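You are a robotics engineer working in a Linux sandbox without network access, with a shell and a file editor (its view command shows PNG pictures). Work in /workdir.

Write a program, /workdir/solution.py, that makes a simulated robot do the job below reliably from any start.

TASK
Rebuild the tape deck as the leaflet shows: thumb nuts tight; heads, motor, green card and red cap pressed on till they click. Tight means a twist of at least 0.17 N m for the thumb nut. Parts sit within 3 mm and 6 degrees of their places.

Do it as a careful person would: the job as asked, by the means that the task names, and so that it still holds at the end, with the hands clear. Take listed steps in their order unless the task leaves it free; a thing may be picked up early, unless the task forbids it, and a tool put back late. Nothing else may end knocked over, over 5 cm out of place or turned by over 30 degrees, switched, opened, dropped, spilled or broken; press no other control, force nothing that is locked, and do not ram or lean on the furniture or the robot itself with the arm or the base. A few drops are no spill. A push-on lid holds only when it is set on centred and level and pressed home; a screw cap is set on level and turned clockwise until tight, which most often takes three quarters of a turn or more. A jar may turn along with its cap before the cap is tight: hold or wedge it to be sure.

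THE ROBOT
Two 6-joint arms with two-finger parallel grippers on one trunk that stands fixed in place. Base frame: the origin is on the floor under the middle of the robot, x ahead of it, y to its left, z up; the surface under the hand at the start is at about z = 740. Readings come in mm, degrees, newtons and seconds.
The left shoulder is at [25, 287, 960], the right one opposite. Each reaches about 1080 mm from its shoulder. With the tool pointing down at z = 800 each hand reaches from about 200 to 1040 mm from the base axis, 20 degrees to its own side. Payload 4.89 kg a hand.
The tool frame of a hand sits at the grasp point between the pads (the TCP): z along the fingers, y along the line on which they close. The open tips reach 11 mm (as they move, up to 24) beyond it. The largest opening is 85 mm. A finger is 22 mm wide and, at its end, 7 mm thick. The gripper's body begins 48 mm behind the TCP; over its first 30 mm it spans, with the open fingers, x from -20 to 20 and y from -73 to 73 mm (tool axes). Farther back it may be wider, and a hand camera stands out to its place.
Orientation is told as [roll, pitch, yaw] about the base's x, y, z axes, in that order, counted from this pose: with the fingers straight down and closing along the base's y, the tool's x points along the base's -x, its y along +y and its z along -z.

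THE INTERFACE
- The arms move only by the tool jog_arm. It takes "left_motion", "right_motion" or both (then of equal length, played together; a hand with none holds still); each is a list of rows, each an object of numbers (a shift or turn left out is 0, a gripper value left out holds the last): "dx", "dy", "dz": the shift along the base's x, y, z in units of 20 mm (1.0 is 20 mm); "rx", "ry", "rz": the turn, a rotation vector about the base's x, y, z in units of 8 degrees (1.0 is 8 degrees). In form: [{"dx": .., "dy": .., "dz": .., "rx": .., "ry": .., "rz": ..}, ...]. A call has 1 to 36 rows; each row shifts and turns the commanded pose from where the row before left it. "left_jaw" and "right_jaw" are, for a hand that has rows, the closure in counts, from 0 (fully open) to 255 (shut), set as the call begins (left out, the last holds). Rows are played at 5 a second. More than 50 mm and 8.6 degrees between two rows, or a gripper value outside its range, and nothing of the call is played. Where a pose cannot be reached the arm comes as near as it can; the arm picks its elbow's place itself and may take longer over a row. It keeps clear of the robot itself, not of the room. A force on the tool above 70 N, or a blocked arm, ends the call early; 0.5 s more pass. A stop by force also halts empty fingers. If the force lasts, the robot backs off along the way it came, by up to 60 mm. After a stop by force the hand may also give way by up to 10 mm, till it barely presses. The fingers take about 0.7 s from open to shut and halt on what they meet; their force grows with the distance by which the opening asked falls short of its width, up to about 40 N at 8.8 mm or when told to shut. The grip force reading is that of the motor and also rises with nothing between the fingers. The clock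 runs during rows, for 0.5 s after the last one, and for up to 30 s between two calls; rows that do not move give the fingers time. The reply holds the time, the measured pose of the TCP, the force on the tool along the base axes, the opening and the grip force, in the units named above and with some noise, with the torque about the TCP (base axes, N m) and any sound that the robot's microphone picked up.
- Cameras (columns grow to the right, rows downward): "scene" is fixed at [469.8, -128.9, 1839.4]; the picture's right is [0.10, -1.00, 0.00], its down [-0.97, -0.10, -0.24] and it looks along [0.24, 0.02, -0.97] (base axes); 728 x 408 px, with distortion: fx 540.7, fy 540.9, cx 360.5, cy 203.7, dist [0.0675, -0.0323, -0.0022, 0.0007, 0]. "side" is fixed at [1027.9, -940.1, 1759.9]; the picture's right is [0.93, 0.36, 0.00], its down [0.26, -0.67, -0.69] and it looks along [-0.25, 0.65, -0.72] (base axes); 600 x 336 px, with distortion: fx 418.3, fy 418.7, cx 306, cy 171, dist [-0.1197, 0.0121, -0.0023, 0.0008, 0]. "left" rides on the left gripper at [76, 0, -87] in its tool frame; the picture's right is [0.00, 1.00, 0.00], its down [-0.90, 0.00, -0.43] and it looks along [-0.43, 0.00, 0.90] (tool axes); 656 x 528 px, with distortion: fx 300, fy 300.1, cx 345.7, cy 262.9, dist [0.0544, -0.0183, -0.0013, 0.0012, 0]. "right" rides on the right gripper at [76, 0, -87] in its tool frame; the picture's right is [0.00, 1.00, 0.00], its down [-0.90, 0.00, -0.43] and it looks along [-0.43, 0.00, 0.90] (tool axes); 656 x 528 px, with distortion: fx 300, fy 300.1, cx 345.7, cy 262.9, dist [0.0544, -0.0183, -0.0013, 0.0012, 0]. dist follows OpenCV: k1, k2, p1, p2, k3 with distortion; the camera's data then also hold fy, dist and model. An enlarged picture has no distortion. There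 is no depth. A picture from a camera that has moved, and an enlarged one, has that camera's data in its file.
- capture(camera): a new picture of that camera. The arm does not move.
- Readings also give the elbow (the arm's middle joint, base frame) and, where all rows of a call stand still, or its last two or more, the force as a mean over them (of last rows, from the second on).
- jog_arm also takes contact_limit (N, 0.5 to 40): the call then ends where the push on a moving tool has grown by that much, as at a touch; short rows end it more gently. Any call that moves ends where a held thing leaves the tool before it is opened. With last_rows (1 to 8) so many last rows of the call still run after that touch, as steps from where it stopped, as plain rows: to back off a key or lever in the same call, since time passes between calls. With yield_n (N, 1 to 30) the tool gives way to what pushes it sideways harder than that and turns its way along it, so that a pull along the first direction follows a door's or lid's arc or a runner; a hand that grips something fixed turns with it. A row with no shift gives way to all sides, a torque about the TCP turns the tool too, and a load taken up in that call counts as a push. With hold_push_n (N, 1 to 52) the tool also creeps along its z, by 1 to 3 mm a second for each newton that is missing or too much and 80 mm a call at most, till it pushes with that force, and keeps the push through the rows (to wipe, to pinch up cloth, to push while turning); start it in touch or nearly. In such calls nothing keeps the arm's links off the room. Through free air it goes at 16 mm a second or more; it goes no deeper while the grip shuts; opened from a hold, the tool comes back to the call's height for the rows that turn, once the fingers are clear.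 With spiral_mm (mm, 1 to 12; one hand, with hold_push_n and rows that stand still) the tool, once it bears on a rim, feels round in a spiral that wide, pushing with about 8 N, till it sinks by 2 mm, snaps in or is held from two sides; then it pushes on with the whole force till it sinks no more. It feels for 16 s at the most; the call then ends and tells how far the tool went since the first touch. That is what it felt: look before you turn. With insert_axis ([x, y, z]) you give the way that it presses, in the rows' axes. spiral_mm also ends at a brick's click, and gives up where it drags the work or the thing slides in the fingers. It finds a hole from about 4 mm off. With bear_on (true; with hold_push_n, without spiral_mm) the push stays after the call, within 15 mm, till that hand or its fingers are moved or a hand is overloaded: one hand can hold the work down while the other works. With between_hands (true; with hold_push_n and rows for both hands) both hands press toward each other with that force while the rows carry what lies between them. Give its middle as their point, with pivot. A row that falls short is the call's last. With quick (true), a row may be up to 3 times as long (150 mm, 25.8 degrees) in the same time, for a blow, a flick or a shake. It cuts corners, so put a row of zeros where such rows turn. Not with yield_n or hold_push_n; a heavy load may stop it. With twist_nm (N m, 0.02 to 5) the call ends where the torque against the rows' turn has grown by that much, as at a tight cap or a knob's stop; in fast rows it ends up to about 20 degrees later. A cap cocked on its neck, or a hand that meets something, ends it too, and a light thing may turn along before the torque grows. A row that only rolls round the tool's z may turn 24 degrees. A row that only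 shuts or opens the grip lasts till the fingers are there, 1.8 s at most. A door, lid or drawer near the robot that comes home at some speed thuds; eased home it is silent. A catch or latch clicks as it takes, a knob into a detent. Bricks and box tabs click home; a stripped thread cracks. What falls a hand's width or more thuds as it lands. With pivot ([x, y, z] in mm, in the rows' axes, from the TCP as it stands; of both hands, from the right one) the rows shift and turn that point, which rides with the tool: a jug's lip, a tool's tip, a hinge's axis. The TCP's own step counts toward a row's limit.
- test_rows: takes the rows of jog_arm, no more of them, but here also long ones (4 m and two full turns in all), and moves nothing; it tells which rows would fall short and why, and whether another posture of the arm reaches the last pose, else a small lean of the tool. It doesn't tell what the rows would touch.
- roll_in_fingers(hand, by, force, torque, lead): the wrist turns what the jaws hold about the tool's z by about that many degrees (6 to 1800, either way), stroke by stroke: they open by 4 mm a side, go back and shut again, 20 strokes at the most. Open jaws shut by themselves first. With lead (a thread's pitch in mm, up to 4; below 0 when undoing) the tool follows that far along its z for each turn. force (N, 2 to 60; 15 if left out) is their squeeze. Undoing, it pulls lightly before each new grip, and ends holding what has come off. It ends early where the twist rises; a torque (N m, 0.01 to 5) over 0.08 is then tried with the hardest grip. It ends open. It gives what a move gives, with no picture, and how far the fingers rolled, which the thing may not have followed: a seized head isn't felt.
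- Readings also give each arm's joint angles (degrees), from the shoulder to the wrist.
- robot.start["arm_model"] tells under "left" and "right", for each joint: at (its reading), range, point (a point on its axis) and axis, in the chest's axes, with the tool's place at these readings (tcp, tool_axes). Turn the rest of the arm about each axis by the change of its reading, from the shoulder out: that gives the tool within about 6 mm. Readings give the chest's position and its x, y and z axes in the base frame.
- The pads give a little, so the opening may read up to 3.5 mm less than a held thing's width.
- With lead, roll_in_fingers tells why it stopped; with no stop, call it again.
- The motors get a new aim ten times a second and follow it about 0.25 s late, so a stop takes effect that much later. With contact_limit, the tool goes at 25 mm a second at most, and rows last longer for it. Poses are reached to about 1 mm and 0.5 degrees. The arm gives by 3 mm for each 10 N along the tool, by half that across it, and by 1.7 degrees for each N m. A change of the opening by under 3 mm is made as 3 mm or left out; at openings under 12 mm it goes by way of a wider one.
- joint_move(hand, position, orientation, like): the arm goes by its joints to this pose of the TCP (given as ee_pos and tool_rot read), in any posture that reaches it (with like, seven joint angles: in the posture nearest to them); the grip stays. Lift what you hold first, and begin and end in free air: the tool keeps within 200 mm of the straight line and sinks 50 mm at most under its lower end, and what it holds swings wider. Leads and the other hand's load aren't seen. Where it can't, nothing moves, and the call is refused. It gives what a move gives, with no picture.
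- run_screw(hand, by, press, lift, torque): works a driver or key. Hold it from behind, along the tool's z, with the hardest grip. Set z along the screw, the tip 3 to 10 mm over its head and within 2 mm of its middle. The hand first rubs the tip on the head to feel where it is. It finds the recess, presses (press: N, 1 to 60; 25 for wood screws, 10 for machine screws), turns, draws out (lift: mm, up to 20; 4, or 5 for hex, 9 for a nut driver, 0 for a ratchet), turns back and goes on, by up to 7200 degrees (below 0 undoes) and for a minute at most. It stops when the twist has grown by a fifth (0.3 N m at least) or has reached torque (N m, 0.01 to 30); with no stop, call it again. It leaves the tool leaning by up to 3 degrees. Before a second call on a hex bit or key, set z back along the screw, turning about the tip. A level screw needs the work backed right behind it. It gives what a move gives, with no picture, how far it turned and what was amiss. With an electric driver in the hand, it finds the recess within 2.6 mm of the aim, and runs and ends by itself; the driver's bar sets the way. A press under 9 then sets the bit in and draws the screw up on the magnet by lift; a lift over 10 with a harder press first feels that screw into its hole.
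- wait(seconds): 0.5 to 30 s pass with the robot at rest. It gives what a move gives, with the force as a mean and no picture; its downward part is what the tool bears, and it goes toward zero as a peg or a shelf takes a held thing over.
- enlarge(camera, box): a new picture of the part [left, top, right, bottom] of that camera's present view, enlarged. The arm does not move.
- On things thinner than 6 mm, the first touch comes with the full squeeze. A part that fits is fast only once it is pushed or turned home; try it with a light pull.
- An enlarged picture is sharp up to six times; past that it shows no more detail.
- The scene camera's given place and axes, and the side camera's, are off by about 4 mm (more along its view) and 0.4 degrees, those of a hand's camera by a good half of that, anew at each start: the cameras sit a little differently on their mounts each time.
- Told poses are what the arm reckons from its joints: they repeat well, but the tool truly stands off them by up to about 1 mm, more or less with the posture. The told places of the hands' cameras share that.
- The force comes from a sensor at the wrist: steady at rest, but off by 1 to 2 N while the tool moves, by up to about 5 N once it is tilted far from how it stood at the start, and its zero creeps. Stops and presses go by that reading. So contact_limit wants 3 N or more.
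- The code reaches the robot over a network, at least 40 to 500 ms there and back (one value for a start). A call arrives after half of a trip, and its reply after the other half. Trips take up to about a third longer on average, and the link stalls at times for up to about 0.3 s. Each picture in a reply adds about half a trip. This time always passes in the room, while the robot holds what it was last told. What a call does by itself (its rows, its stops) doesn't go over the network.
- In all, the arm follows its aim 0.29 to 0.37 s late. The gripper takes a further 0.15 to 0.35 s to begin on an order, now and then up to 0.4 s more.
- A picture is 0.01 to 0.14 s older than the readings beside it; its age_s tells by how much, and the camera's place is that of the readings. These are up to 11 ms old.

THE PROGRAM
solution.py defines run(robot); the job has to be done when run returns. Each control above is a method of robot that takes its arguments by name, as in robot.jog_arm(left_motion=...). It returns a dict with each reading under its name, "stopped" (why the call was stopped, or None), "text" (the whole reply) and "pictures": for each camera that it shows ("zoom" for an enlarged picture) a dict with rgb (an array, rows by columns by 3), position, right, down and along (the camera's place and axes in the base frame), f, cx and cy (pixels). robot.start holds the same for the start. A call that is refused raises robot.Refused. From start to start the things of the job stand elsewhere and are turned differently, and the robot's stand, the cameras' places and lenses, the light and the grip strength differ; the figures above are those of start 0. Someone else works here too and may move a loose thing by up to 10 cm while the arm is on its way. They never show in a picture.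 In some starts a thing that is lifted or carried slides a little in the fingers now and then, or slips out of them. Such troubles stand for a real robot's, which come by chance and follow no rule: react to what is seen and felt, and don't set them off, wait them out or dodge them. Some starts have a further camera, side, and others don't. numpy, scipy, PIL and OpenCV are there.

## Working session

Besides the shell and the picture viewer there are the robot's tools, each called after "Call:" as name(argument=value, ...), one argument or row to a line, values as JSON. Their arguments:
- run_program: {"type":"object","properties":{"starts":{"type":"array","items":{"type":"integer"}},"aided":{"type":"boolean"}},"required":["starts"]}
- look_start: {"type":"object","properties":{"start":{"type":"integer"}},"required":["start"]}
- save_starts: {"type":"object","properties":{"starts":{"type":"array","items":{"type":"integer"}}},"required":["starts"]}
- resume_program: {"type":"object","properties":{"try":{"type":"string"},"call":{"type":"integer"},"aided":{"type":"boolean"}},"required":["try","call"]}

Start 0 reads:
time_s: 0.0
left_ee_pos: [539.6, 153.9, 1037.4]
left_tool_rot: [0.0, -0.1, 0.0]
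left_wrist_force: [0.0, 0.0, 0.0]
left_moment: [0.0, 0.0, 0.0]
left_opening: 85.2
left_grip_force: 0.1
left_joint angles: [14.9, 7.2, 0.0, 97.9, 105.2, 90.1, 14.9]
left_elbow: [110.1, 400.2, 1381.9]
right_ee_pos: [574.2, -375.1, 1066.7]
right_tool_rot: [-0.1, -0.1, -0.1]
right_wrist_force: [0.0, 0.0, 0.0]
right_moment: [0.0, 0.0, 0.0]
right_opening: 85.2
right_grip_force: 0.1
right_joint angles: [-10.0, 1.8, 0.0, 99.4, 101.4, 90.1, -9.9]
right_elbow: [74.9, -415.1, 1384.9]
chest position: [-0.0, -0.0, 959.9]
chest axes: [[1.0, -0.0002, 0.0], [0.0002, 1.0, 0.0], [0.0, 0.0, 1.0]]
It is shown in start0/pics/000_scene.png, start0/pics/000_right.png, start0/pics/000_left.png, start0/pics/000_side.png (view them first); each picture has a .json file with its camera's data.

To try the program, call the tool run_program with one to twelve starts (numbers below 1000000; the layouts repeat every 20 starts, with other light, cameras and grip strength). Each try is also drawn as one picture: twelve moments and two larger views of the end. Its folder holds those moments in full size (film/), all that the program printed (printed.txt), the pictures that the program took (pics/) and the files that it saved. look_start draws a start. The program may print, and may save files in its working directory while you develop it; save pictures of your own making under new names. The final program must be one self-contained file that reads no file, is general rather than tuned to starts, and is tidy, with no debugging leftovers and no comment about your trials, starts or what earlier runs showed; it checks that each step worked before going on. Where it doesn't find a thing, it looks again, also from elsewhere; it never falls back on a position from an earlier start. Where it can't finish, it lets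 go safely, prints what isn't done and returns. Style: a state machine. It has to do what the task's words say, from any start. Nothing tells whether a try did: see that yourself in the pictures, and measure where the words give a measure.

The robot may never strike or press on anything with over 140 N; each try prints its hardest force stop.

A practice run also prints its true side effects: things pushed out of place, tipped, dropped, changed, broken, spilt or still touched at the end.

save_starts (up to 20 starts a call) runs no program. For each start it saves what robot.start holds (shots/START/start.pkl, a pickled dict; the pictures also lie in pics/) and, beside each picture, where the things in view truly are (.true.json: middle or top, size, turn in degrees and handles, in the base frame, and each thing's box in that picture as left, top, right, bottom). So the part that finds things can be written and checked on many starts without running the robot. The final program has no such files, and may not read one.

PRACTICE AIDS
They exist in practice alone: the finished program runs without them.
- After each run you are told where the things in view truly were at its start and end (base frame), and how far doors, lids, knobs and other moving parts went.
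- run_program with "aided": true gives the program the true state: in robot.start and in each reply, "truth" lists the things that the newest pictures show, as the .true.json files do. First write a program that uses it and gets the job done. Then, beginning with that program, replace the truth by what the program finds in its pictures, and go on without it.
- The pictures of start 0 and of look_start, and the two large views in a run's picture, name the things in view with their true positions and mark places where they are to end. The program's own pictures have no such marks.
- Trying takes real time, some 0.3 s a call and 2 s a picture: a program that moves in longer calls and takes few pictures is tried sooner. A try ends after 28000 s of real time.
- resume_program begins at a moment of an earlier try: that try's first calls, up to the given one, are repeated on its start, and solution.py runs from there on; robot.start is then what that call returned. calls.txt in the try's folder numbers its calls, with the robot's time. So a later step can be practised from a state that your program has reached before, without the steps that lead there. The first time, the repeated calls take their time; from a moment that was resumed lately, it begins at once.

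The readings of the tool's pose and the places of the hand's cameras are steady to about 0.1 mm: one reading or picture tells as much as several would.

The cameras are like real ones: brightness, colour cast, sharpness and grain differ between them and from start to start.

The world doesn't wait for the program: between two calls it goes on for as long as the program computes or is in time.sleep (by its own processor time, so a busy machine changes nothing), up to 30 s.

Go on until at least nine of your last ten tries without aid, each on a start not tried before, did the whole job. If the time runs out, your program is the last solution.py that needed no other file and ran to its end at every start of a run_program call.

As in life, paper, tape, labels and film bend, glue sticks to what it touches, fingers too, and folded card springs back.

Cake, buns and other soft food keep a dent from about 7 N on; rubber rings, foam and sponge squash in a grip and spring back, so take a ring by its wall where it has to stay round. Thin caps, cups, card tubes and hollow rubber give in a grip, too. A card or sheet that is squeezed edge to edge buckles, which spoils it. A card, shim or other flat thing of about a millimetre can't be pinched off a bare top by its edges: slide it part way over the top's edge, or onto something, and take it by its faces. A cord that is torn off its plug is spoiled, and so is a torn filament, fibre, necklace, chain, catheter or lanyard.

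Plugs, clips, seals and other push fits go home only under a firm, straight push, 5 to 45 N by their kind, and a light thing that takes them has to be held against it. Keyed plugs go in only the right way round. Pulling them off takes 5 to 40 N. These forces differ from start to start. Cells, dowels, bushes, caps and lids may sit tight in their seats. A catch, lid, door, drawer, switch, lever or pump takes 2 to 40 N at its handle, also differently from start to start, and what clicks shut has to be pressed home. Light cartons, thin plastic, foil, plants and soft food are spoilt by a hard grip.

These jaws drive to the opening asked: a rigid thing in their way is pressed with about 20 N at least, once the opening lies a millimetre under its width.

```bash
cd /workdir; ls -laR . | head -60; nproc; python3 -V; python3 -c "import cv2, scipy, numpy; print(cv2.__version__, scipy.__version__, numpy.__version__)"
```

```text
.:
total 16
drwxr-xr-x  4 agent agent 4096 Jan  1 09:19 .
drwxr-xr-x 22 root  root  4096 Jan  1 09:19 ..
drwxr-xr-x  2 agent agent 4096 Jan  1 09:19 pics
drwxr-xr-x  3 agent agent 4096 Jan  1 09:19 start0

./pics:
total 8
drwxr-xr-x 2 agent agent 4096 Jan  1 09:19 .
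drwxr-xr-x 4 agent agent 4096 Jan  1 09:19 ..

./start0:
total 12
drwxr-xr-x 3 agent agent 4096 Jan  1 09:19 .
drwxr-xr-x 4 agent agent 4096 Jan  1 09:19 ..
drwxr-xr-x 2 agent agent 4096 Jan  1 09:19 pics

./start0/pics:
total 1564
drwxr-xr-x 2 agent agent   4096 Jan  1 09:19 .
drwxr-xr-x 3 agent agent   4096 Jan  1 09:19 ..
-rw-r--r-- 1 agent agent    272 Jan  1  1970 000_left.json
-rw-r--r-- 1 agent agent 502899 Jan  1  1970 000_left.png
-rw-r--r-- 1 agent agent    274 Jan  1  1970 000_right.json
-rw-r--r-- 1 agent agent 405348 Jan  1  1970 000_right.png
-rw-r--r-- 1 agent agent    275 Jan  1  1970 000_scene.json
-rw-r--r-- 1 agent agent 354637 Jan  1  1970 000_scene.png
-rw-r--r-- 1 agent agent    275 Jan  1  1970 000_side.json
-rw-r--r-- 1 agent agent 311155 Jan  1  1970 000_side.png
2
Python 3.13.15
4.12.0 1.16.1 2.3.5
```

View /workdir/start0/pics/000_scene.png

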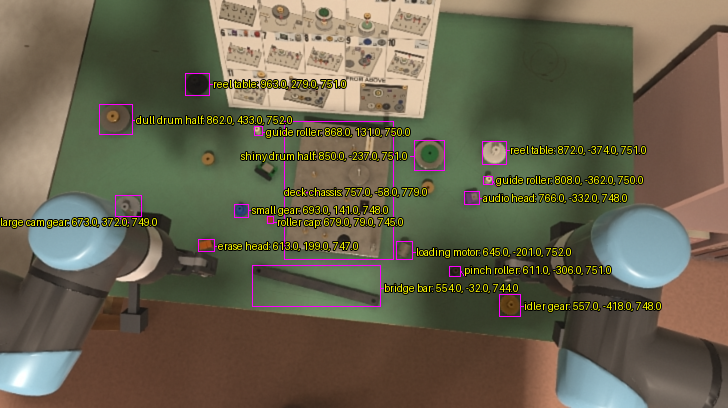

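View /workdir/start0/pics/000_right.png

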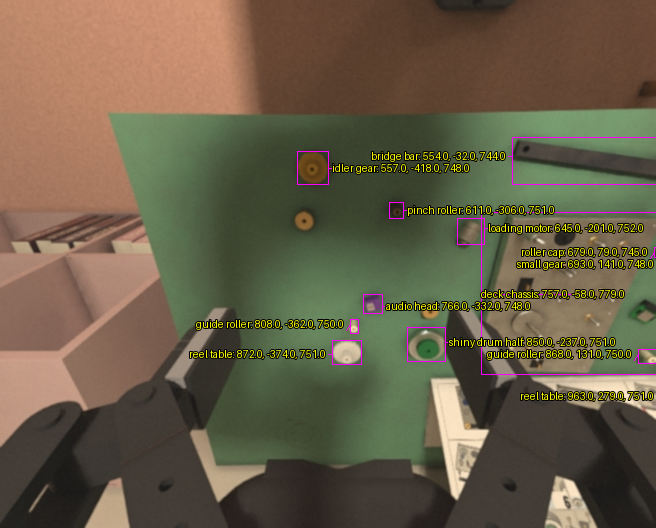

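View /workdir/start0/pics/000_left.png

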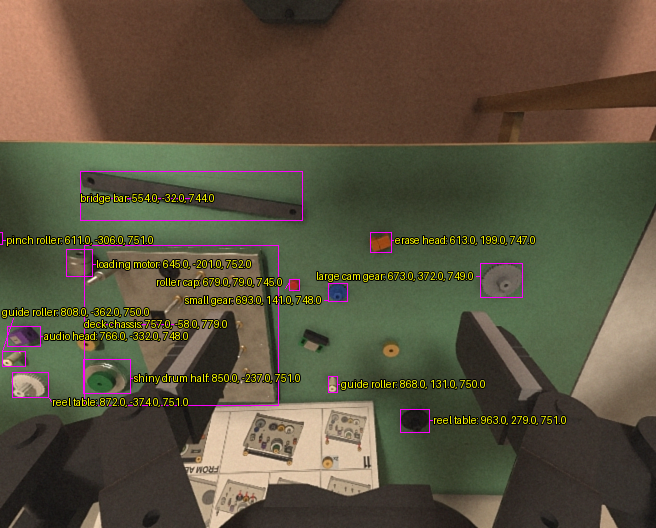

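View /workdir/start0/pics/000_side.png

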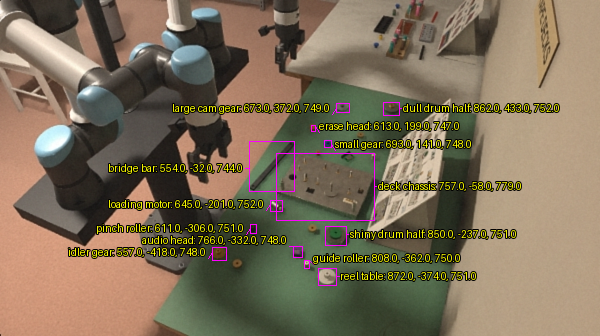

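Call:
save_starts(
  starts=[0,1,2,3,4,5,6,7,8,9,10,11,12,13,14,15,16,17,18,19],
)

```text
shots/0: start.pkl, pics/000_scene.true.json, pics/000_right.true.json, pics/000_left.true.json, pics/000_side.true.json
shots/1: start.pkl, pics/000_scene.true.json, pics/000_right.true.json, pics/000_left.true.json, pics/000_side.true.json
shots/2: start.pkl, pics/000_scene.true.json, pics/000_right.true.json, pics/000_left.true.json, pics/000_side.true.json
shots/3: start.pkl, pics/000_scene.true.json, pics/000_right.true.json, pics/000_left.true.json, pics/000_side.true.json
shots/4: start.pkl, pics/000_scene.true.json, pics/000_right.true.json, pics/000_left.true.json, pics/000_side.true.json
shots/5: start.pkl, pics/000_scene.true.json, pics/000_right.true.json, pics/000_left.true.json, pics/000_side.true.json
shots/6: start.pkl, pics/000_scene.true.json, pics/000_right.true.json, pics/000_left.true.json, pics/000_side.true.json
shots/7: start.pkl, pics/000_scene.true.json, pics/000_right.true.json, pics/000_left.true.json, pics/000_side.true.json
shots/8: start.pkl, pics/000_scene.true.json, pics/000_right.true.json, pics/000_left.true.json, pics/000_side.true.json
shots/9: start.pkl, pics/000_scene.true.json, pics/000_right.true.json, pics/000_left.true.json, pics/000_side.true.json
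shots/10: start.pkl, pics/000_scene.true.json, pics/000_right.true.json, pics/000_left.true.json, pics/000_side.true.json
shots/11: start.pkl, pics/000_scene.true.json, pics/000_right.true.json, pics/000_left.true.json, pics/000_side.true.json
shots/12: start.pkl, pics/000_scene.true.json, pics/000_right.true.json, pics/000_left.true.json, pics/000_side.true.json
shots/13: start.pkl, pics/000_scene.true.json, pics/000_right.true.json, pics/000_left.true.json, pics/000_side.true.json
shots/14: start.pkl, pics/000_scene.true.json, pics/000_right.true.json, pics/000_left.true.json, pics/000_side.true.json
shots/15: start.pkl, pics/000_scene.true.json, pics/000_right.true.json, pics/000_left.true.json, pics/000_side.true.json
shots/16: start.pkl, pics/000_scene.true.json, pics/000_right.true.json, pics/000_left.true.json, pics/000_side.true.json
shots/17: start.pkl, pics/000_scene.true.json, pics/000_right.true.json, pics/000_left.true.json, pics/000_side.true.json
shots/18: start.pkl, pics/000_scene.true.json, pics/000_right.true.json, pics/000_left.true.json, pics/000_side.true.json
shots/19: start.pkl, pics/000_scene.true.json, pics/000_right.true.json, pics/000_left.true.json, pics/000_side.true.json
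```

```bash
cd /workdir; cat start0/pics/*.json; ls -R shots | head -40
```

```text
{"position": [463.5, 154.1, 1124.1], "right": [-0.0006, 1.0, 0.0003], "down": [0.9024, 0.0004, 0.4308], "along": [0.4308, 0.0005, -0.9024], "f": 300.0, "cx": 345.7, "cy": 262.9, "fy": 300.1, "dist": [0.0544, -0.0183, -0.0013, 0.0012, 0], "model": "radial", "age_s": 0.038}{"position": [498.8, -373.5, 1152.9], "right": [0.0005, 1.0, -0.0032], "down": [0.9018, 0.0009, 0.4322], "along": [0.4322, -0.0032, -0.9018], "f": 300.0, "cx": 345.7, "cy": 262.9, "fy": 300.1, "dist": [0.0544, -0.0183, -0.0013, 0.0012, 0], "model": "radial", "age_s": 0.048}{"position": [469.8, -128.9, 1839.4], "right": [0.0989, -0.9951, 0.0], "down": [-0.9657, -0.096, -0.2414], "along": [0.2402, 0.0239, -0.9704], "f": 540.7, "cx": 360.5, "cy": 203.7, "fy": 540.9, "dist": [0.0675, -0.0323, -0.0022, 0.0007, 0], "model": "radial", "age_s": 0.122}{"position": [1027.9, -940.1, 1759.9], "right": [0.9318, 0.363, 0.0], "down": [0.2618, -0.6719, -0.6928], "along": [-0.2515, 0.6455, -0.7211], "f": 418.3, "cx": 306.0, "cy": 171.0, "fy": 418.7, "dist": [-0.1197, 0.0121, -0.0023, 0.0008, 0], "model": "radial", "age_s": 0.114}shots:
0
1
10
11
12
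13
14
15
16
17
18
19
2
3
4
5
6
7
8
9

shots/0:
pics
start.pkl

shots/0/pics:
000_left.json
000_left.png
000_left.true.json
000_right.json
000_right.png
000_right.true.json
000_scene.json
000_scene.png
000_scene.true.json
000_side.json
000_side.png
000_side.true.json
```

```bash
cd /workdir; cat shots/0/pics/000_scene.true.json; echo; python3 -c "
import pickle
d=pickle.load(open('shots/0/start.pkl','rb'))
for k,v in d.items():
    if k=='pictures':
        for c,p in v.items(): print(c,{a:(b.shape if hasattr(b,'shape') else b) for a,b in p.items()})
    else: print(k,':',v)
"
```

```text
{"time_s": 0.0, "things": [{"name": "deck chassis", "centre": [757.0, -58.0, 779.0], "size": [270.0, 190.0, 78.0], "yaw": 179.0, "tilt": 0, "foot_top_z": [740.0, 818.0], "box": [284, 121, 393, 259]}, {"name": "dull drum half", "centre": [862.0, 433.0, 752.0], "size": [62.0, 62.0, 24.0], "yaw": 102.0, "tilt": 0, "foot_top_z": [740.0, 764.0], "box": [99, 104, 132, 134]}, {"name": "shiny drum half", "centre": [850.0, -237.0, 751.0], "size": [62.0, 62.0, 23.0], "yaw": 84.0, "tilt": 0, "foot_top_z": [740.0, 763.0], "box": [414, 140, 444, 170]}, {"name": "large cam gear", "centre": [673.0, 372.0, 749.0], "size": [52.0, 52.0, 17.0], "yaw": 135.0, "tilt": 0, "foot_top_z": [740.0, 757.0], "box": [115, 195, 141, 216]}, {"name": "reel table", "centre": [872.0, -374.0, 751.0], "size": [48.0, 48.0, 21.0], "yaw": 6.0, "tilt": 0, "foot_top_z": [740.0, 761.0], "box": [482, 141, 506, 164]}, {"name": "reel table", "centre": [963.0, 279.0, 751.0], "size": [48.0, 48.0, 21.0], "yaw": -162.0, "tilt": 0, "foot_top_z": [740.0, 761.0], "box": [185, 73, 209, 95]}, {"name": "idler gear", "centre": [557.0, -418.0, 748.0], "size": [38.0, 38.0, 16.0], "yaw": 36.0, "tilt": 0, "foot_top_z": [740.0, 756.0], "box": [499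, 294, 520, 316]}, {"name": "small gear", "centre": [693.0, 141.0, 748.0], "size": [26.0, 26.0, 16.0], "yaw": 155.0, "tilt": 0, "foot_top_z": [740.0, 756.0], "box": [234, 204, 248, 217]}, {"name": "guide roller", "centre": [808.0, -362.0, 750.0], "size": [13.0, 13.0, 21.0], "yaw": 68.0, "tilt": 0, "foot_top_z": [740.0, 761.0], "box": [483, 176, 492, 184]}, {"name": "guide roller", "centre": [868.0, 131.0, 750.0], "size": [13.0, 13.0, 21.0], "yaw": -119.0, "tilt": 0, "foot_top_z": [740.0, 761.0], "box": [254, 126, 262, 135]}, {"name": "pinch roller", "centre": [611.0, -306.0, 751.0], "size": [17.0, 17.0, 22.0], "yaw": 43.0, "tilt": 0, "foot_top_z": [740.0, 762.0], "box": [449, 266, 460, 276]}, {"name": "bridge bar", "centre": [554.0, -32.0, 744.0], "size": [260.0, 18.0, 9.0], "yaw": 81.0, "tilt": 0, "foot_top_z": [740.0, 749.0], "box": [252, 265, 380, 306]}, {"name": "roller cap", "centre": [679.0, 79.0, 745.0], "size": [13.0, 13.0, 10.0], "yaw": -112.0, "tilt": 0, "foot_top_z": [740.0, 751.0], "box": [267, 216, 273, 223]}, {"name": "loading motor", "centre": [645.0, -201.0, 752.0], "size": [24.0, 24.0, 33.0], "yaw": -21.0, "tilt": 90, "foot_top_z": [740.0, 764.0], "box": [396, 241, 412, 259]}, {"name": "erase head", "centre": [613.0, 199.0, 747.0], "size": [14.0, 16.0, 25.0], "yaw": 112.0, "tilt": 90, "foot_top_z": [740.0, 754.0], "box": [198, 239, 214, 251]}, {"name": "audio head", "centre": [766.0, -332.0, 748.0], "size": [22.0, 16.0, 25.0], "yaw": 16.0, "tilt": 90, "foot_top_z": [740.0, 756.0], "box": [464, 191, 479, 204]}]}
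stopped : None
text : time_s: 0.0
left_ee_pos: [539.6, 153.9, 1037.4]
left_tool_rot: [0.0, -0.1, 0.0]
left_wrist_force: [0.0, 0.0, 0.0]
left_moment: [0.0, 0.0, 0.0]
left_opening: 85.2
left_grip_force: 0.1
left_joint angles: [14.9, 7.2, 0.0, 97.9, 105.2, 90.1, 14.9]
left_elbow: [110.1, 400.2, 1381.9]
right_ee_pos: [574.2, -375.1, 1066.7]
right_tool_rot: [-0.1, -0.1, -0.1]
right_wrist_force: [0.0, 0.0, 0.0]
right_moment: [0.0, 0.0, 0.0]
right_opening: 85.2
right_grip_force: 0.1
right_joint angles: [-10.0, 1.8, 0.0, 99.4, 101.4, 90.1, -9.9]
right_elbow: [74.9, -415.1, 1384.9]
chest position: [-0.0, -0.0, 959.9]
chest axes: [[1.0, -0.0002, 0.0], [0.0002, 1.0, 0.0], [0.0, 0.0, 1.0]]
time_s : 0.0
left_ee_pos : [539.6, 153.9, 1037.4]
left_tool_rot : [0.0, -0.1, 0.0]
left_wrist_force : [0.0, 0.0, 0.0]
left_moment : [0.0, 0.0, 0.0]
left_opening : 85.2
left_grip_force : 0.1
left_joint angles : [14.9, 7.2, 0.0, 97.9, 105.2, 90.1, 14.9]
left_elbow : [110.1, 400.2, 1381.9]
right_ee_pos : [574.2, -375.1, 1066.7]
right_tool_rot : [-0.1, -0.1, -0.1]
right_wrist_force : [0.0, 0.0, 0.0]
right_moment : [0.0, 0.0, 0.0]
right_opening : 85.2
right_grip_force : 0.1
right_joint angles : [-10.0, 1.8, 0.0, 99.4, 101.4, 90.1, -9.9]
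right_elbow : [74.9, -415.1, 1384.9]
chest position : [-0.0, -0.0, 959.9]
chest axes : [[1.0, -0.0002, 0.0], [0.0002, 1.0, 0.0], [0.0, 0.0, 1.0]]
scene {'position': (3,), 'right': (3,), 'down': (3,), 'along': (3,), 'f': 540.7, 'cx': 360.5, 'cy': 203.7, 'fy': 540.9, 'dist': (5,), 'model': 'radial', 'age_s': 0.122, 'rgb': (408, 728, 3)}
right {'position': (3,), 'right': (3,), 'down': (3,), 'along': (3,), 'f': 300.0, 'cx': 345.7, 'cy': 262.9, 'fy': 300.1, 'dist': (5,), 'model': 'radial', 'age_s': 0.048, 'rgb': (528, 656, 3)}
left {'position': (3,), 'right': (3,), 'down': (3,), 'along': (3,), 'f': 300.0, 'cx': 345.7, 'cy': 262.9, 'fy': 300.1, 'dist': (5,), 'model': 'radial', 'age_s': 0.038, 'rgb': (528, 656, 3)}
side {'position': (3,), 'right': (3,), 'down': (3,), 'along': (3,), 'f': 418.3, 'cx': 306.0, 'cy': 171.0, 'fy': 418.7, 'dist': (5,), 'model': 'radial', 'age_s': 0.114, 'rgb': (336, 600, 3)}
arm_model : {'left': {'at': [14.9, 7.18, 0.0, 97.94, 105.18, 90.05, 14.94], 'range': [[-170.0, 170.0], [-95.0, 112.0], [0.0, 0.0], [2.0, 164.0], [-66.0, 273.0], [-170.0, 170.0], [-175.0, 175.0]], 'point': [[60.0, 420.0, 0.0], [24.5, 286.6, 0.0], [24.5, 286.6, 0.0], [109.6, 399.6, 421.7], [475.2, 302.3, 319.4], [442.6, 179.5, 319.4], [539.3, 153.9, 219.5]], 'axis': [[0.0, 0.0, -1.0], [0.2571, 0.9664, 0.0], [0.0, 0.0, 0.0], [0.2571, 0.9664, 0.0], [-0.2571, -0.9664, 0.0], [0.9664, -0.2571, 0.0009], [-0.0011, -0.0007, 1.0]], 'slides': [False, False, False, False, False, False, False], 'tcp': [539.5, 154.0, 77.4], 'tool_axes': [[-1.0, -0.0006, -0.0011], [-0.0006, 1.0, 0.0007], [0.0011, 0.0007, -1.0]]}, 'right': {'at': [-9.98, 1.85, 0.0, 99.37, 101.37, 90.12, -9.94], 'range': [[-170.0, 170.0], [-95.0, 112.0], [0.0, 0.0], [2.0, 164.0], [-66.0, 273.0], [-170.0, 170.0], [-175.0, 175.0]], 'point':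 [[60.0, -420.0, 0.0], [83.9, -284.1, 0.0], [83.9, -284.1, 0.0], [74.7, -415.5, 424.8], [453.4, -482.1, 348.6], [475.4, -357.1, 348.6], [574.1, -374.7, 248.8]], 'axis': [[0.0, 0.0, 1.0], [0.1734, 0.9849, 0.0], [0.0, 0.0, 0.0], [0.1734, 0.9849, 0.0], [-0.1734, -0.9849, 0.0], [-0.9849, 0.1734, -0.0029], [0.0025, -0.0025, -1.0]], 'slides': [False, False, False, False, False, False, False], 'tcp': [574.5, -375.0, 106.8], 'tool_axes': [[-1.0, 0.0007, -0.0025], [0.0007, 1.0, -0.0025], [0.0025, -0.0025, -1.0]]}}
```

```bash
cd /workdir; mkdir -p tmp; python3 -c "
import cv2, numpy as np
for g in range(4):
    ims=[cv2.imread(f'shots/{i}/pics/000_scene.png') for i in range(g*6,min(20,g*6+6))]
    print([i.shape for i in ims])
    ims=[cv2.resize(i,(728,408)) for i in ims]
    while len(ims)<6: ims.append(np.zeros_like(ims[0]))
    cv2.imwrite(f'tmp/sc{g}.png',np.vstack([np.hstack(ims[i:i+2]) for i in range(0,6,2)]))
"
```

```text
[(408, 728, 3), (408, 728, 3), (408, 728, 3), (408, 728, 3), (408, 728, 3), (408, 728, 3)]
[(408, 728, 3), (408, 728, 3), (408, 728, 3), (408, 728, 3), (408, 728, 3), (408, 728, 3)]
[(408, 728, 3), (408, 728, 3), (408, 728, 3), (408, 728, 3), (408, 728, 3), (408, 728, 3)]
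[(408, 728, 3), (408, 728, 3)]
```

View /workdir/tmp/sc0.png

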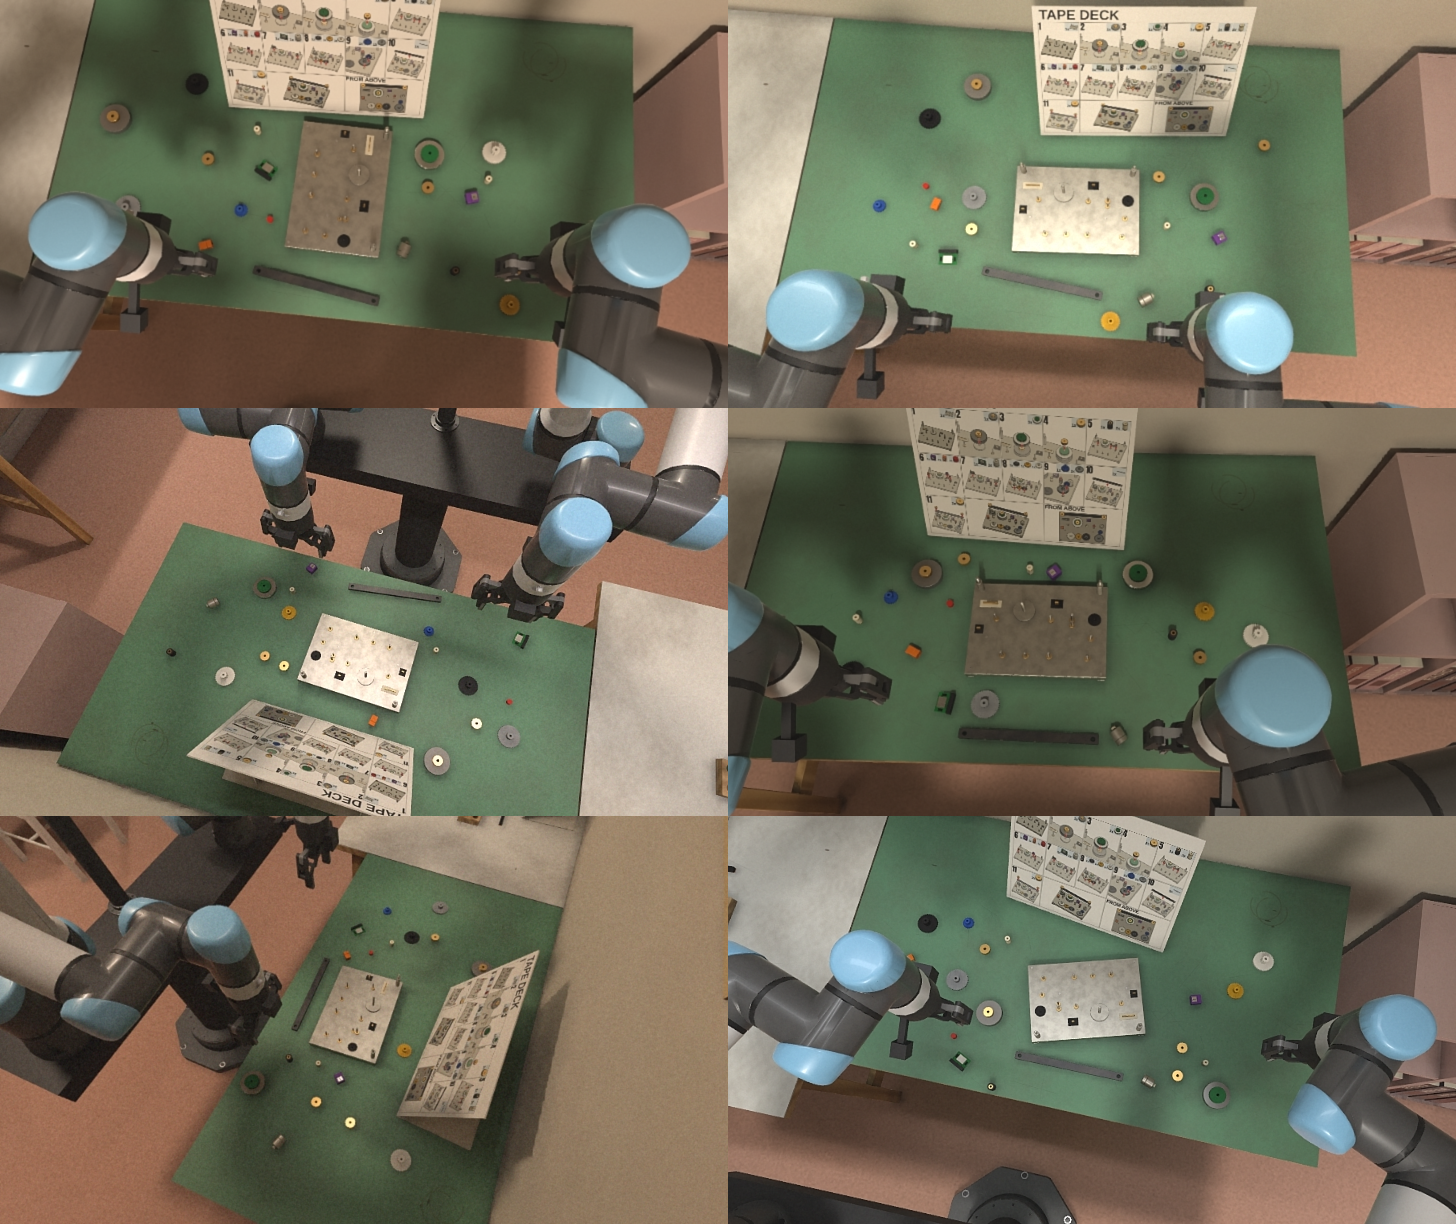

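View /workdir/tmp/sc1.png

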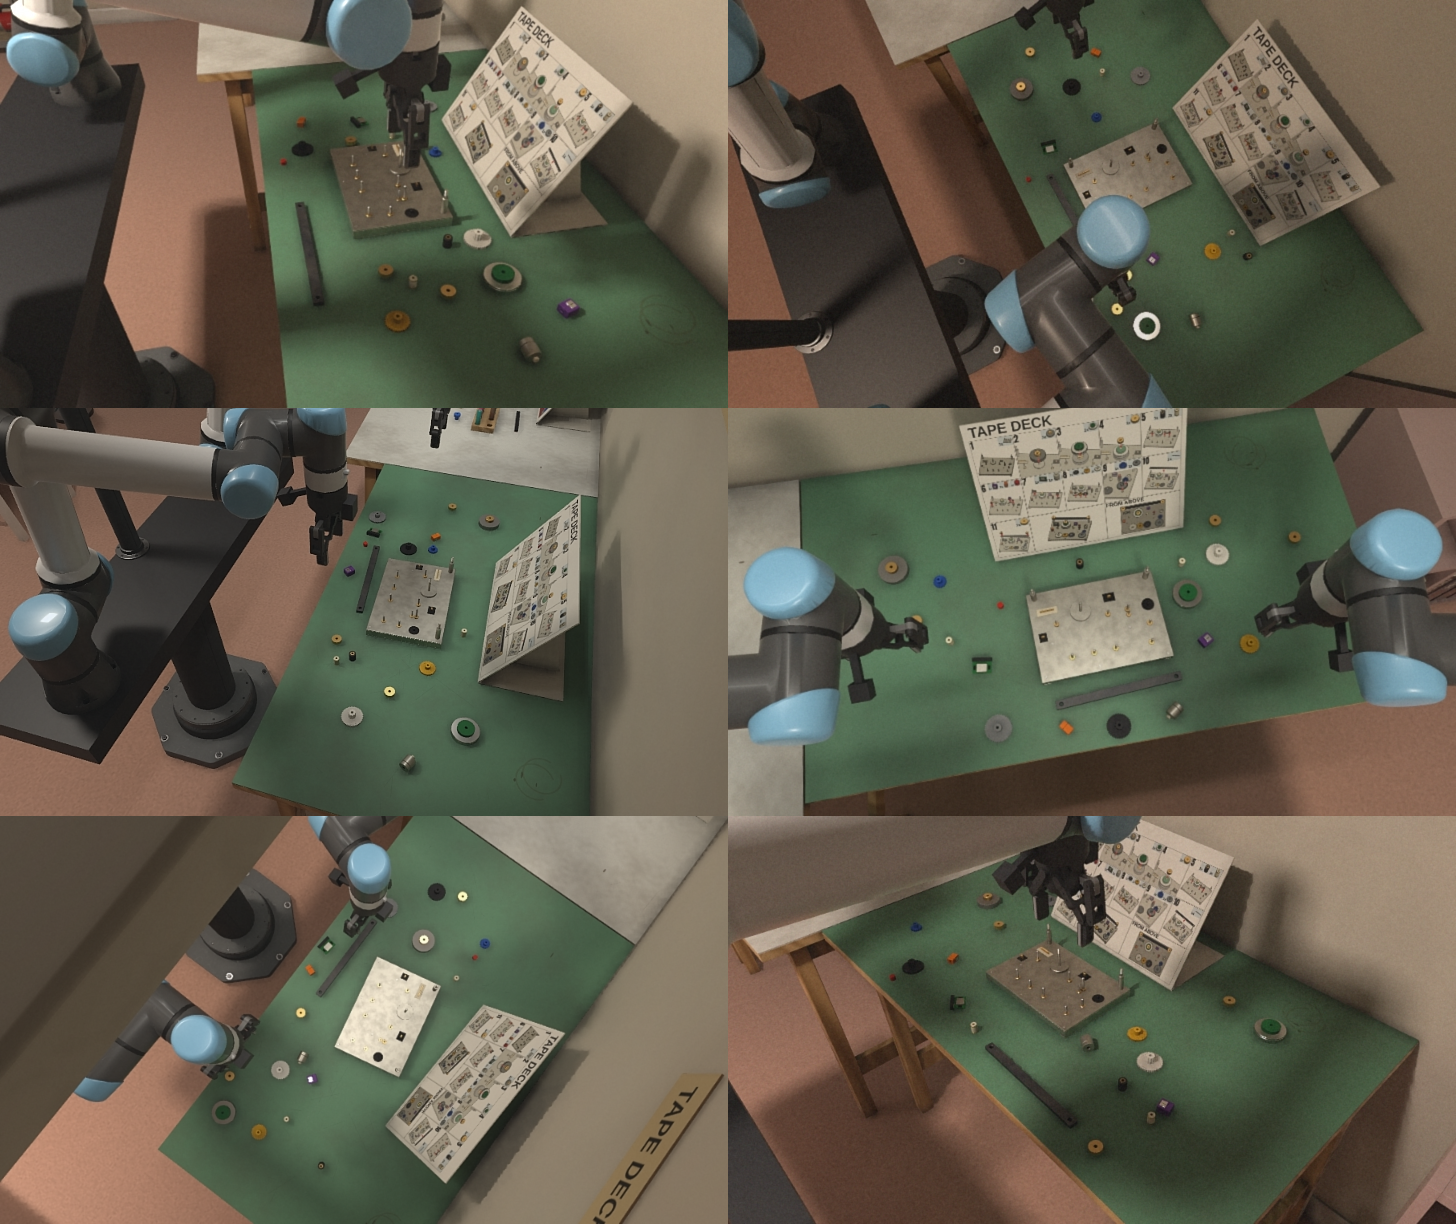

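View /workdir/tmp/sc2.png

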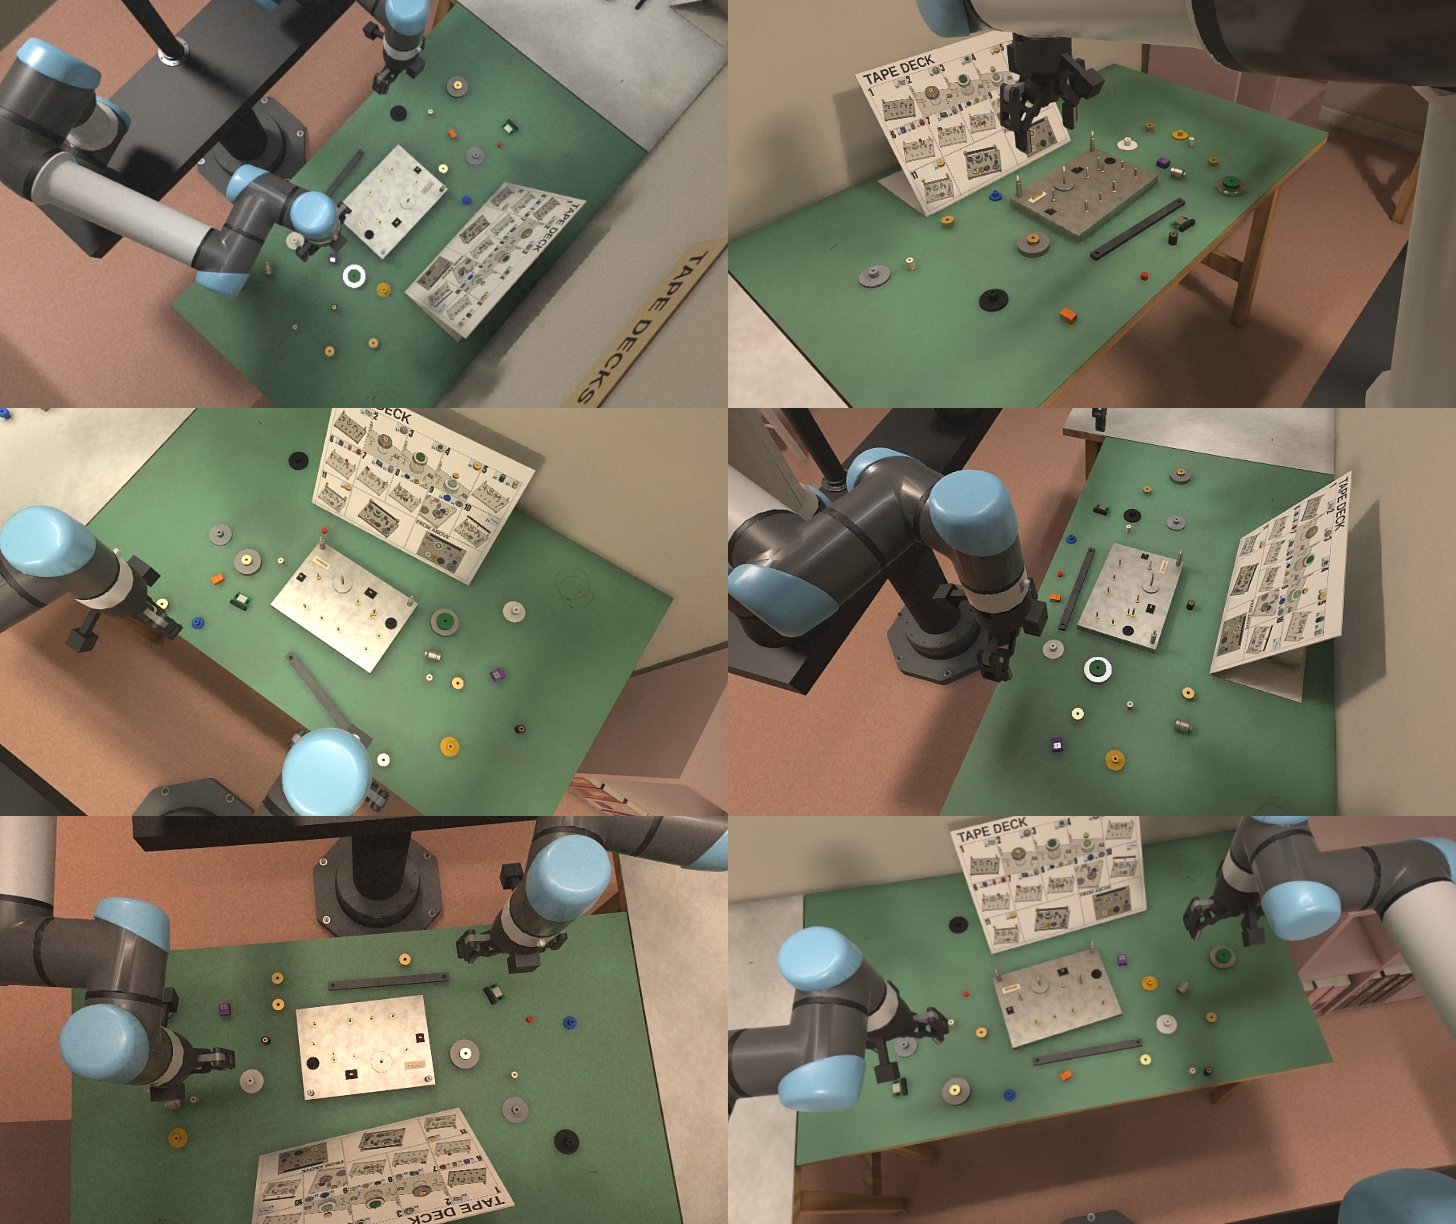

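```bash
cd /workdir; python3 -c "
import json,glob,pickle
for s in range(20):
    T={}
    for f in glob.glob(f'shots/{s}/pics/*.true.json'):
        for t in json.load(open(f))['things']:
            T[(t['name'],tuple(t['centre']))]=t
    d=pickle.load(open(f'shots/{s}/start.pkl','rb'))
    print('START',s,d['left_ee_pos'],d['right_ee_pos'],d['chest position'],list(d['pictures']),len(T))
    for k,t in sorted(T.items()):
        if s<4 or t['name'] in('deck chassis',) or t['name'] not in ['dull drum half','shiny drum half','large cam gear','reel table','idler gear','small gear','guide roller','pinch roller','bridge bar','roller cap','loading motor','erase head','audio head']:print('   ',t['name'],t['centre'],t['size'],t['yaw'],t['tilt'],t['foot_top_z'],{a:b for a,b in t.items() if a not in ('name','centre','size','yaw','tilt','foot_top_z','box')})
"
```

```text
START 0 [539.6, 153.9, 1037.4] [574.2, -375.1, 1066.7] [-0.0, -0.0, 959.9] ['scene', 'right', 'left', 'side'] 16
    audio head [766.0, -332.0, 748.0] [22.0, 16.0, 25.0] 16.0 90 [740.0, 756.0] {}
    bridge bar [554.0, -32.0, 744.0] [260.0, 18.0, 9.0] 81.0 0 [740.0, 749.0] {}
    deck chassis [757.0, -58.0, 779.0] [270.0, 190.0, 78.0] 179.0 0 [740.0, 818.0] {}
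    dull drum half [862.0, 433.0, 752.0] [62.0, 62.0, 24.0] 102.0 0 [740.0, 764.0] {}
    erase head [613.0, 199.0, 747.0] [14.0, 16.0, 25.0] 112.0 90 [740.0, 754.0] {}
    guide roller [808.0, -362.0, 750.0] [13.0, 13.0, 21.0] 68.0 0 [740.0, 761.0] {}
    guide roller [868.0, 131.0, 750.0] [13.0, 13.0, 21.0] -119.0 0 [740.0, 761.0] {}
    idler gear [557.0, -418.0, 748.0] [38.0, 38.0, 16.0] 36.0 0 [740.0, 756.0] {}
    large cam gear [673.0, 372.0, 749.0] [52.0, 52.0, 17.0] 135.0 0 [740.0, 757.0] {}
    loading motor [645.0, -201.0, 752.0] [24.0, 24.0, 33.0] -21.0 90 [740.0, 764.0] {}
    pinch roller [611.0, -306.0, 751.0] [17.0, 17.0, 22.0] 43.0 0 [740.0, 762.0] {}
    reel table [872.0, -374.0, 751.0] [48.0, 48.0, 21.0] 6.0 0 [740.0, 761.0] {}
    reel table [963.0, 279.0, 751.0] [48.0, 48.0, 21.0] -162.0 0 [740.0, 761.0] {}
    roller cap [679.0, 79.0, 745.0] [13.0, 13.0, 10.0] -112.0 0 [740.0, 751.0] {}
    shiny drum half [850.0, -237.0, 751.0] [62.0, 62.0, 23.0] 84.0 0 [740.0, 763.0] {}
    small gear [693.0, 141.0, 748.0] [26.0, 26.0, 16.0] 155.0 0 [740.0, 756.0] {}
START 1 [540.7, 147.7, 1083.6] [547.3, -271.7, 1078.8] [0.1, -0.2, 959.8] ['scene', 'right', 'left', 'side'] 16
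    audio head [770.0, -385.0, 748.0] [22.0, 16.0, 25.0] 32.0 90 [740.0, 756.0] {}
    bridge bar [647.0, -13.0, 744.0] [260.0, 18.0, 9.0] -98.0 0 [740.0, 749.0] {}
    deck chassis [809.0, -75.0, 779.0] [270.0, 190.0, 78.0] -88.0 0 [740.0, 818.0] {}
    dull drum half [1089.0, 176.0, 752.0] [62.0, 62.0, 24.0] 161.0 0 [740.0, 764.0] {}
    erase head [803.0, 233.0, 747.0] [14.0, 16.0, 25.0] -16.0 90 [740.0, 754.0] {}
    guide roller [711.0, 267.0, 750.0] [13.0, 13.0, 21.0] 77.0 0 [740.0, 761.0] {}
    guide roller [788.0, -271.0, 750.0] [13.0, 13.0, 21.0] 153.0 0 [740.0, 761.0] {}
    idler gear [579.0, -161.0, 748.0] [38.0, 38.0, 16.0] 106.0 0 [740.0, 756.0] {}
    large cam gear [825.0, 154.0, 749.0] [52.0, 52.0, 17.0] 150.0 0 [740.0, 757.0] {}
    loading motor [629.0, -234.0, 752.0] [24.0, 24.0, 33.0] -58.0 90 [740.0, 764.0] {}
    pinch roller [658.0, -364.0, 751.0] [17.0, 17.0, 22.0] 152.0 0 [740.0, 762.0] {}
    reel table [624.0, -440.0, 751.0] [48.0, 48.0, 21.0] 141.0 0 [740.0, 761.0] {}
    reel table [1005.0, 277.0, 751.0] [48.0, 48.0, 21.0] 97.0 0 [740.0, 761.0] {}
    roller cap [843.0, 262.0, 745.0] [13.0, 13.0, 10.0] 63.0 0 [740.0, 751.0] {}
    shiny drum half [859.0, -352.0, 751.0] [62.0, 62.0, 23.0] -115.0 0 [740.0, 763.0] {}
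    small gear [792.0, 356.0, 748.0] [26.0, 26.0, 16.0] 33.0 0 [740.0, 756.0] {}
START 2 [616.6, 222.6, 1079.2] [573.4, -207.8, 1036.8] [0.1, 0.0, 959.9] ['scene', 'right', 'left', 'side'] 16
    audio head [486.0, -248.0, 748.0] [22.0, 16.0, 25.0] -113.0 90 [740.0, 756.0] {}
    bridge bar [492.0, -3.0, 744.0] [260.0, 18.0, 9.0] -83.0 0 [740.0, 749.0] {}
    deck chassis [710.0, -42.0, 779.0] [270.0, 190.0, 78.0] -91.0 0 [740.0, 818.0] {}
    dull drum half [890.0, 205.0, 752.0] [62.0, 62.0, 24.0] -8.0 0 [740.0, 764.0] {}
    erase head [843.0, 34.0, 747.0] [14.0, 16.0, 25.0] 169.0 90 [740.0, 754.0] {}
    guide roller [568.0, -277.0, 750.0] [13.0, 13.0, 21.0] 178.0 0 [740.0, 761.0] {}
    guide roller [625.0, 143.0, 750.0] [13.0, 13.0, 21.0] -40.0 0 [740.0, 761.0] {}
    idler gear [630.0, -266.0, 748.0] [38.0, 38.0, 16.0] 97.0 0 [740.0, 756.0] {}
    large cam gear [784.0, 361.0, 749.0] [52.0, 52.0, 17.0] -18.0 0 [740.0, 757.0] {}
    loading motor [666.0, -472.0, 752.0] [24.0, 24.0, 33.0] -44.0 90 [740.0, 764.0] {}
    pinch roller [823.0, -520.0, 751.0] [17.0, 17.0, 22.0] 75.0 0 [740.0, 762.0] {}
    reel table [690.0, 243.0, 751.0] [48.0, 48.0, 21.0] -133.0 0 [740.0, 761.0] {}
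    reel table [842.0, -363.0, 751.0] [48.0, 48.0, 21.0] -131.0 0 [740.0, 761.0] {}
    roller cap [701.0, 348.0, 745.0] [13.0, 13.0, 10.0] -101.0 0 [740.0, 751.0] {}
    shiny drum half [580.0, -354.0, 751.0] [62.0, 62.0, 23.0] 80.0 0 [740.0, 763.0] {}
    small gear [574.0, 114.0, 748.0] [26.0, 26.0, 16.0] 116.0 0 [740.0, 756.0] {}
START 3 [594.3, 302.4, 1059.5] [538.1, -157.0, 1088.4] [0.0, 0.1, 960.0] ['scene', 'right', 'left', 'side'] 16
    audio head [931.0, 63.0, 748.0] [22.0, 16.0, 25.0] -139.0 90 [740.0, 756.0] {}
    bridge bar [594.0, 92.0, 744.0] [260.0, 18.0, 9.0] -91.0 0 [740.0, 749.0] {}
    deck chassis [800.0, 86.0, 779.0] [270.0, 190.0, 78.0] -90.0 0 [740.0, 818.0] {}
    dull drum half [919.0, 325.0, 752.0] [62.0, 62.0, 24.0] -85.0 0 [740.0, 764.0] {}
    erase head [750.0, 328.0, 747.0] [14.0, 16.0, 25.0] 65.0 90 [740.0, 754.0] {}
    guide roller [814.0, 446.0, 750.0] [13.0, 13.0, 21.0] -180.0 0 [740.0, 761.0] {}
    guide roller [935.0, 113.0, 750.0] [13.0, 13.0, 21.0] -94.0 0 [740.0, 761.0] {}
    idler gear [856.0, -247.0, 748.0] [38.0, 38.0, 16.0] 53.0 0 [740.0, 756.0] {}
    large cam gear [652.0, 179.0, 749.0] [52.0, 52.0, 17.0] -99.0 0 [740.0, 757.0] {}
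    loading motor [601.0, -73.0, 752.0] [24.0, 24.0, 33.0] 36.0 90 [740.0, 764.0] {}
    pinch roller [801.0, -180.0, 751.0] [17.0, 17.0, 22.0] -125.0 0 [740.0, 762.0] {}
    reel table [705.0, 440.0, 751.0] [48.0, 48.0, 21.0] -11.0 0 [740.0, 761.0] {}
    reel table [806.0, -346.0, 751.0] [48.0, 48.0, 21.0] 159.0 0 [740.0, 761.0] {}
    roller cap [855.0, 270.0, 745.0] [13.0, 13.0, 10.0] -157.0 0 [740.0, 751.0] {}
    shiny drum half [930.0, -111.0, 751.0] [62.0, 62.0, 23.0] 160.0 0 [740.0, 763.0] {}
    small gear [866.0, 393.0, 748.0] [26.0, 26.0, 16.0] 19.0 0 [740.0, 756.0] {}
START 4 [543.0, 139.7, 1039.4] [606.8, -263.3, 1004.8] [0.0, 0.1, 960.1] ['scene', 'right', 'left', 'side'] 16
    deck chassis [725.0, -44.0, 779.0] [270.0, 190.0, 78.0] -86.0 0 [740.0, 818.0] {}
START 5 [550.9, 108.0, 1063.2] [602.7, -520.3, 1068.8] [-0.0, 0.1, 960.1] ['scene', 'right', 'left', 'side'] 16
    deck chassis [711.0, -125.0, 779.0] [270.0, 190.0, 78.0] 107.0 0 [740.0, 818.0] {}
START 6 [675.4, 285.9, 1046.5] [652.4, -241.7, 1006.2] [-0.1, 0.1, 960.0] ['scene', 'right', 'left', 'side'] 16
    deck chassis [690.0, -16.0, 779.0] [270.0, 190.0, 78.0] -90.0 0 [740.0, 818.0] {}
START 7 [679.5, 273.2, 1026.6] [529.4, -184.6, 1089.5] [-0.1, -0.0, 960.1] ['scene', 'right', 'left', 'side'] 16
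    deck chassis [712.0, 22.0, 779.0] [270.0, 190.0, 78.0] -1.0 0 [740.0, 818.0] {}
START 8 [665.0, 357.4, 1073.3] [544.4, -133.4, 1090.1] [-0.1, -0.1, 959.9] ['scene', 'right', 'left', 'side'] 16
    deck chassis [688.0, 76.0, 779.0] [270.0, 190.0, 78.0] -87.0 0 [740.0, 818.0] {}
START 9 [675.5, 231.4, 1024.7] [605.8, -388.5, 1034.4] [-0.0, 0.0, 960.0] ['scene', 'right', 'left', 'side'] 16
    deck chassis [736.0, -113.0, 779.0] [270.0, 190.0, 78.0] -88.0 0 [740.0, 818.0] {}
START 10 [549.5, 113.3, 992.7] [514.6, -298.8, 1066.7] [0.0, 0.1, 960.0] ['scene', 'right', 'left', 'side'] 16
    deck chassis [723.0, -21.0, 779.0] [270.0, 190.0, 78.0] -78.0 0 [740.0, 818.0] {}
START 11 [696.0, 273.6, 1041.5] [605.5, -236.3, 1096.2] [0.0, 0.0, 960.0] ['scene', 'right', 'left', 'side'] 16
    deck chassis [780.0, 4.0, 779.0] [270.0, 190.0, 78.0] -90.0 0 [740.0, 818.0] {}
START 12 [492.1, 267.1, 1074.1] [617.5, -109.2, 1061.5] [0.1, -0.1, 959.8] ['scene', 'right', 'left', 'side'] 16
    deck chassis [648.0, 96.0, 779.0] [270.0, 190.0, 78.0] -91.0 0 [740.0, 818.0] {}
START 13 [596.8, 173.7, 1041.7] [531.3, -357.3, 1024.8] [0.2, -0.0, 960.0] ['scene', 'right', 'left', 'side'] 16
    deck chassis [731.0, -61.0, 779.0] [270.0, 190.0, 78.0] -89.0 0 [740.0, 818.0] {}
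START 14 [548.7, 112.8, 1043.1] [532.1, -276.4, 1090.1] [-0.1, -0.2, 960.1] ['scene', 'right', 'left', 'side'] 16
    deck chassis [808.0, -73.0, 779.0] [270.0, 190.0, 78.0] -90.0 0 [740.0, 818.0] {}
START 15 [626.9, 151.0, 1040.4] [653.6, -463.1, 1050.3] [0.1, -0.1, 960.1] ['scene', 'right', 'left', 'side'] 16
    deck chassis [775.0, -108.0, 779.0] [270.0, 190.0, 78.0] -94.0 0 [740.0, 818.0] {}
START 16 [549.2, 113.3, 1066.9] [682.1, -370.6, 1063.9] [-0.2, 0.1, 960.1] ['scene', 'right', 'left', 'side'] 16
    deck chassis [642.0, -104.0, 779.0] [270.0, 190.0, 78.0] -88.0 0 [740.0, 818.0] {}
START 17 [549.3, 241.0, 1047.2] [647.7, -319.0, 1072.4] [0.1, 0.1, 960.0] ['scene', 'right', 'left', 'side'] 16
    deck chassis [722.0, -16.0, 779.0] [270.0, 190.0, 78.0] -82.0 0 [740.0, 818.0] {}
START 18 [615.3, 179.6, 1079.2] [676.4, -353.7, 1030.4] [0.0, 0.0, 960.0] ['scene', 'right', 'left', 'side'] 16
    deck chassis [650.0, -114.0, 779.0] [270.0, 190.0, 78.0] -90.0 0 [740.0, 818.0] {}
START 19 [475.7, 296.7, 1086.3] [618.9, -197.9, 1079.1] [0.2, -0.1, 960.0] ['scene', 'right', 'left', 'side'] 16
    deck chassis [627.0, 98.0, 779.0] [270.0, 190.0, 78.0] -90.0 0 [740.0, 818.0] {}
```

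```bash
cd /workdir; cat > solution.py <<'E'
def run(robot):
    for box in [(295,0,535,140),(305,15,385,65),(345,15,425,65),(385,15,465,65),(450,15,530,65),(305,55,385,105),(365,55,445,105),(440,55,520,105),(305,92,385,142),(350,92,430,142),(425,92,505,142),(275,155,425,265)]:
        r=robot.enlarge(camera='scene',box=list(box))
        p=r['pictures']['zoom']
        print({k:(v.shape if k=='rgb' else v) for k,v in p.items()}, r['text'][:100])
E
```

```text
(no output)
```

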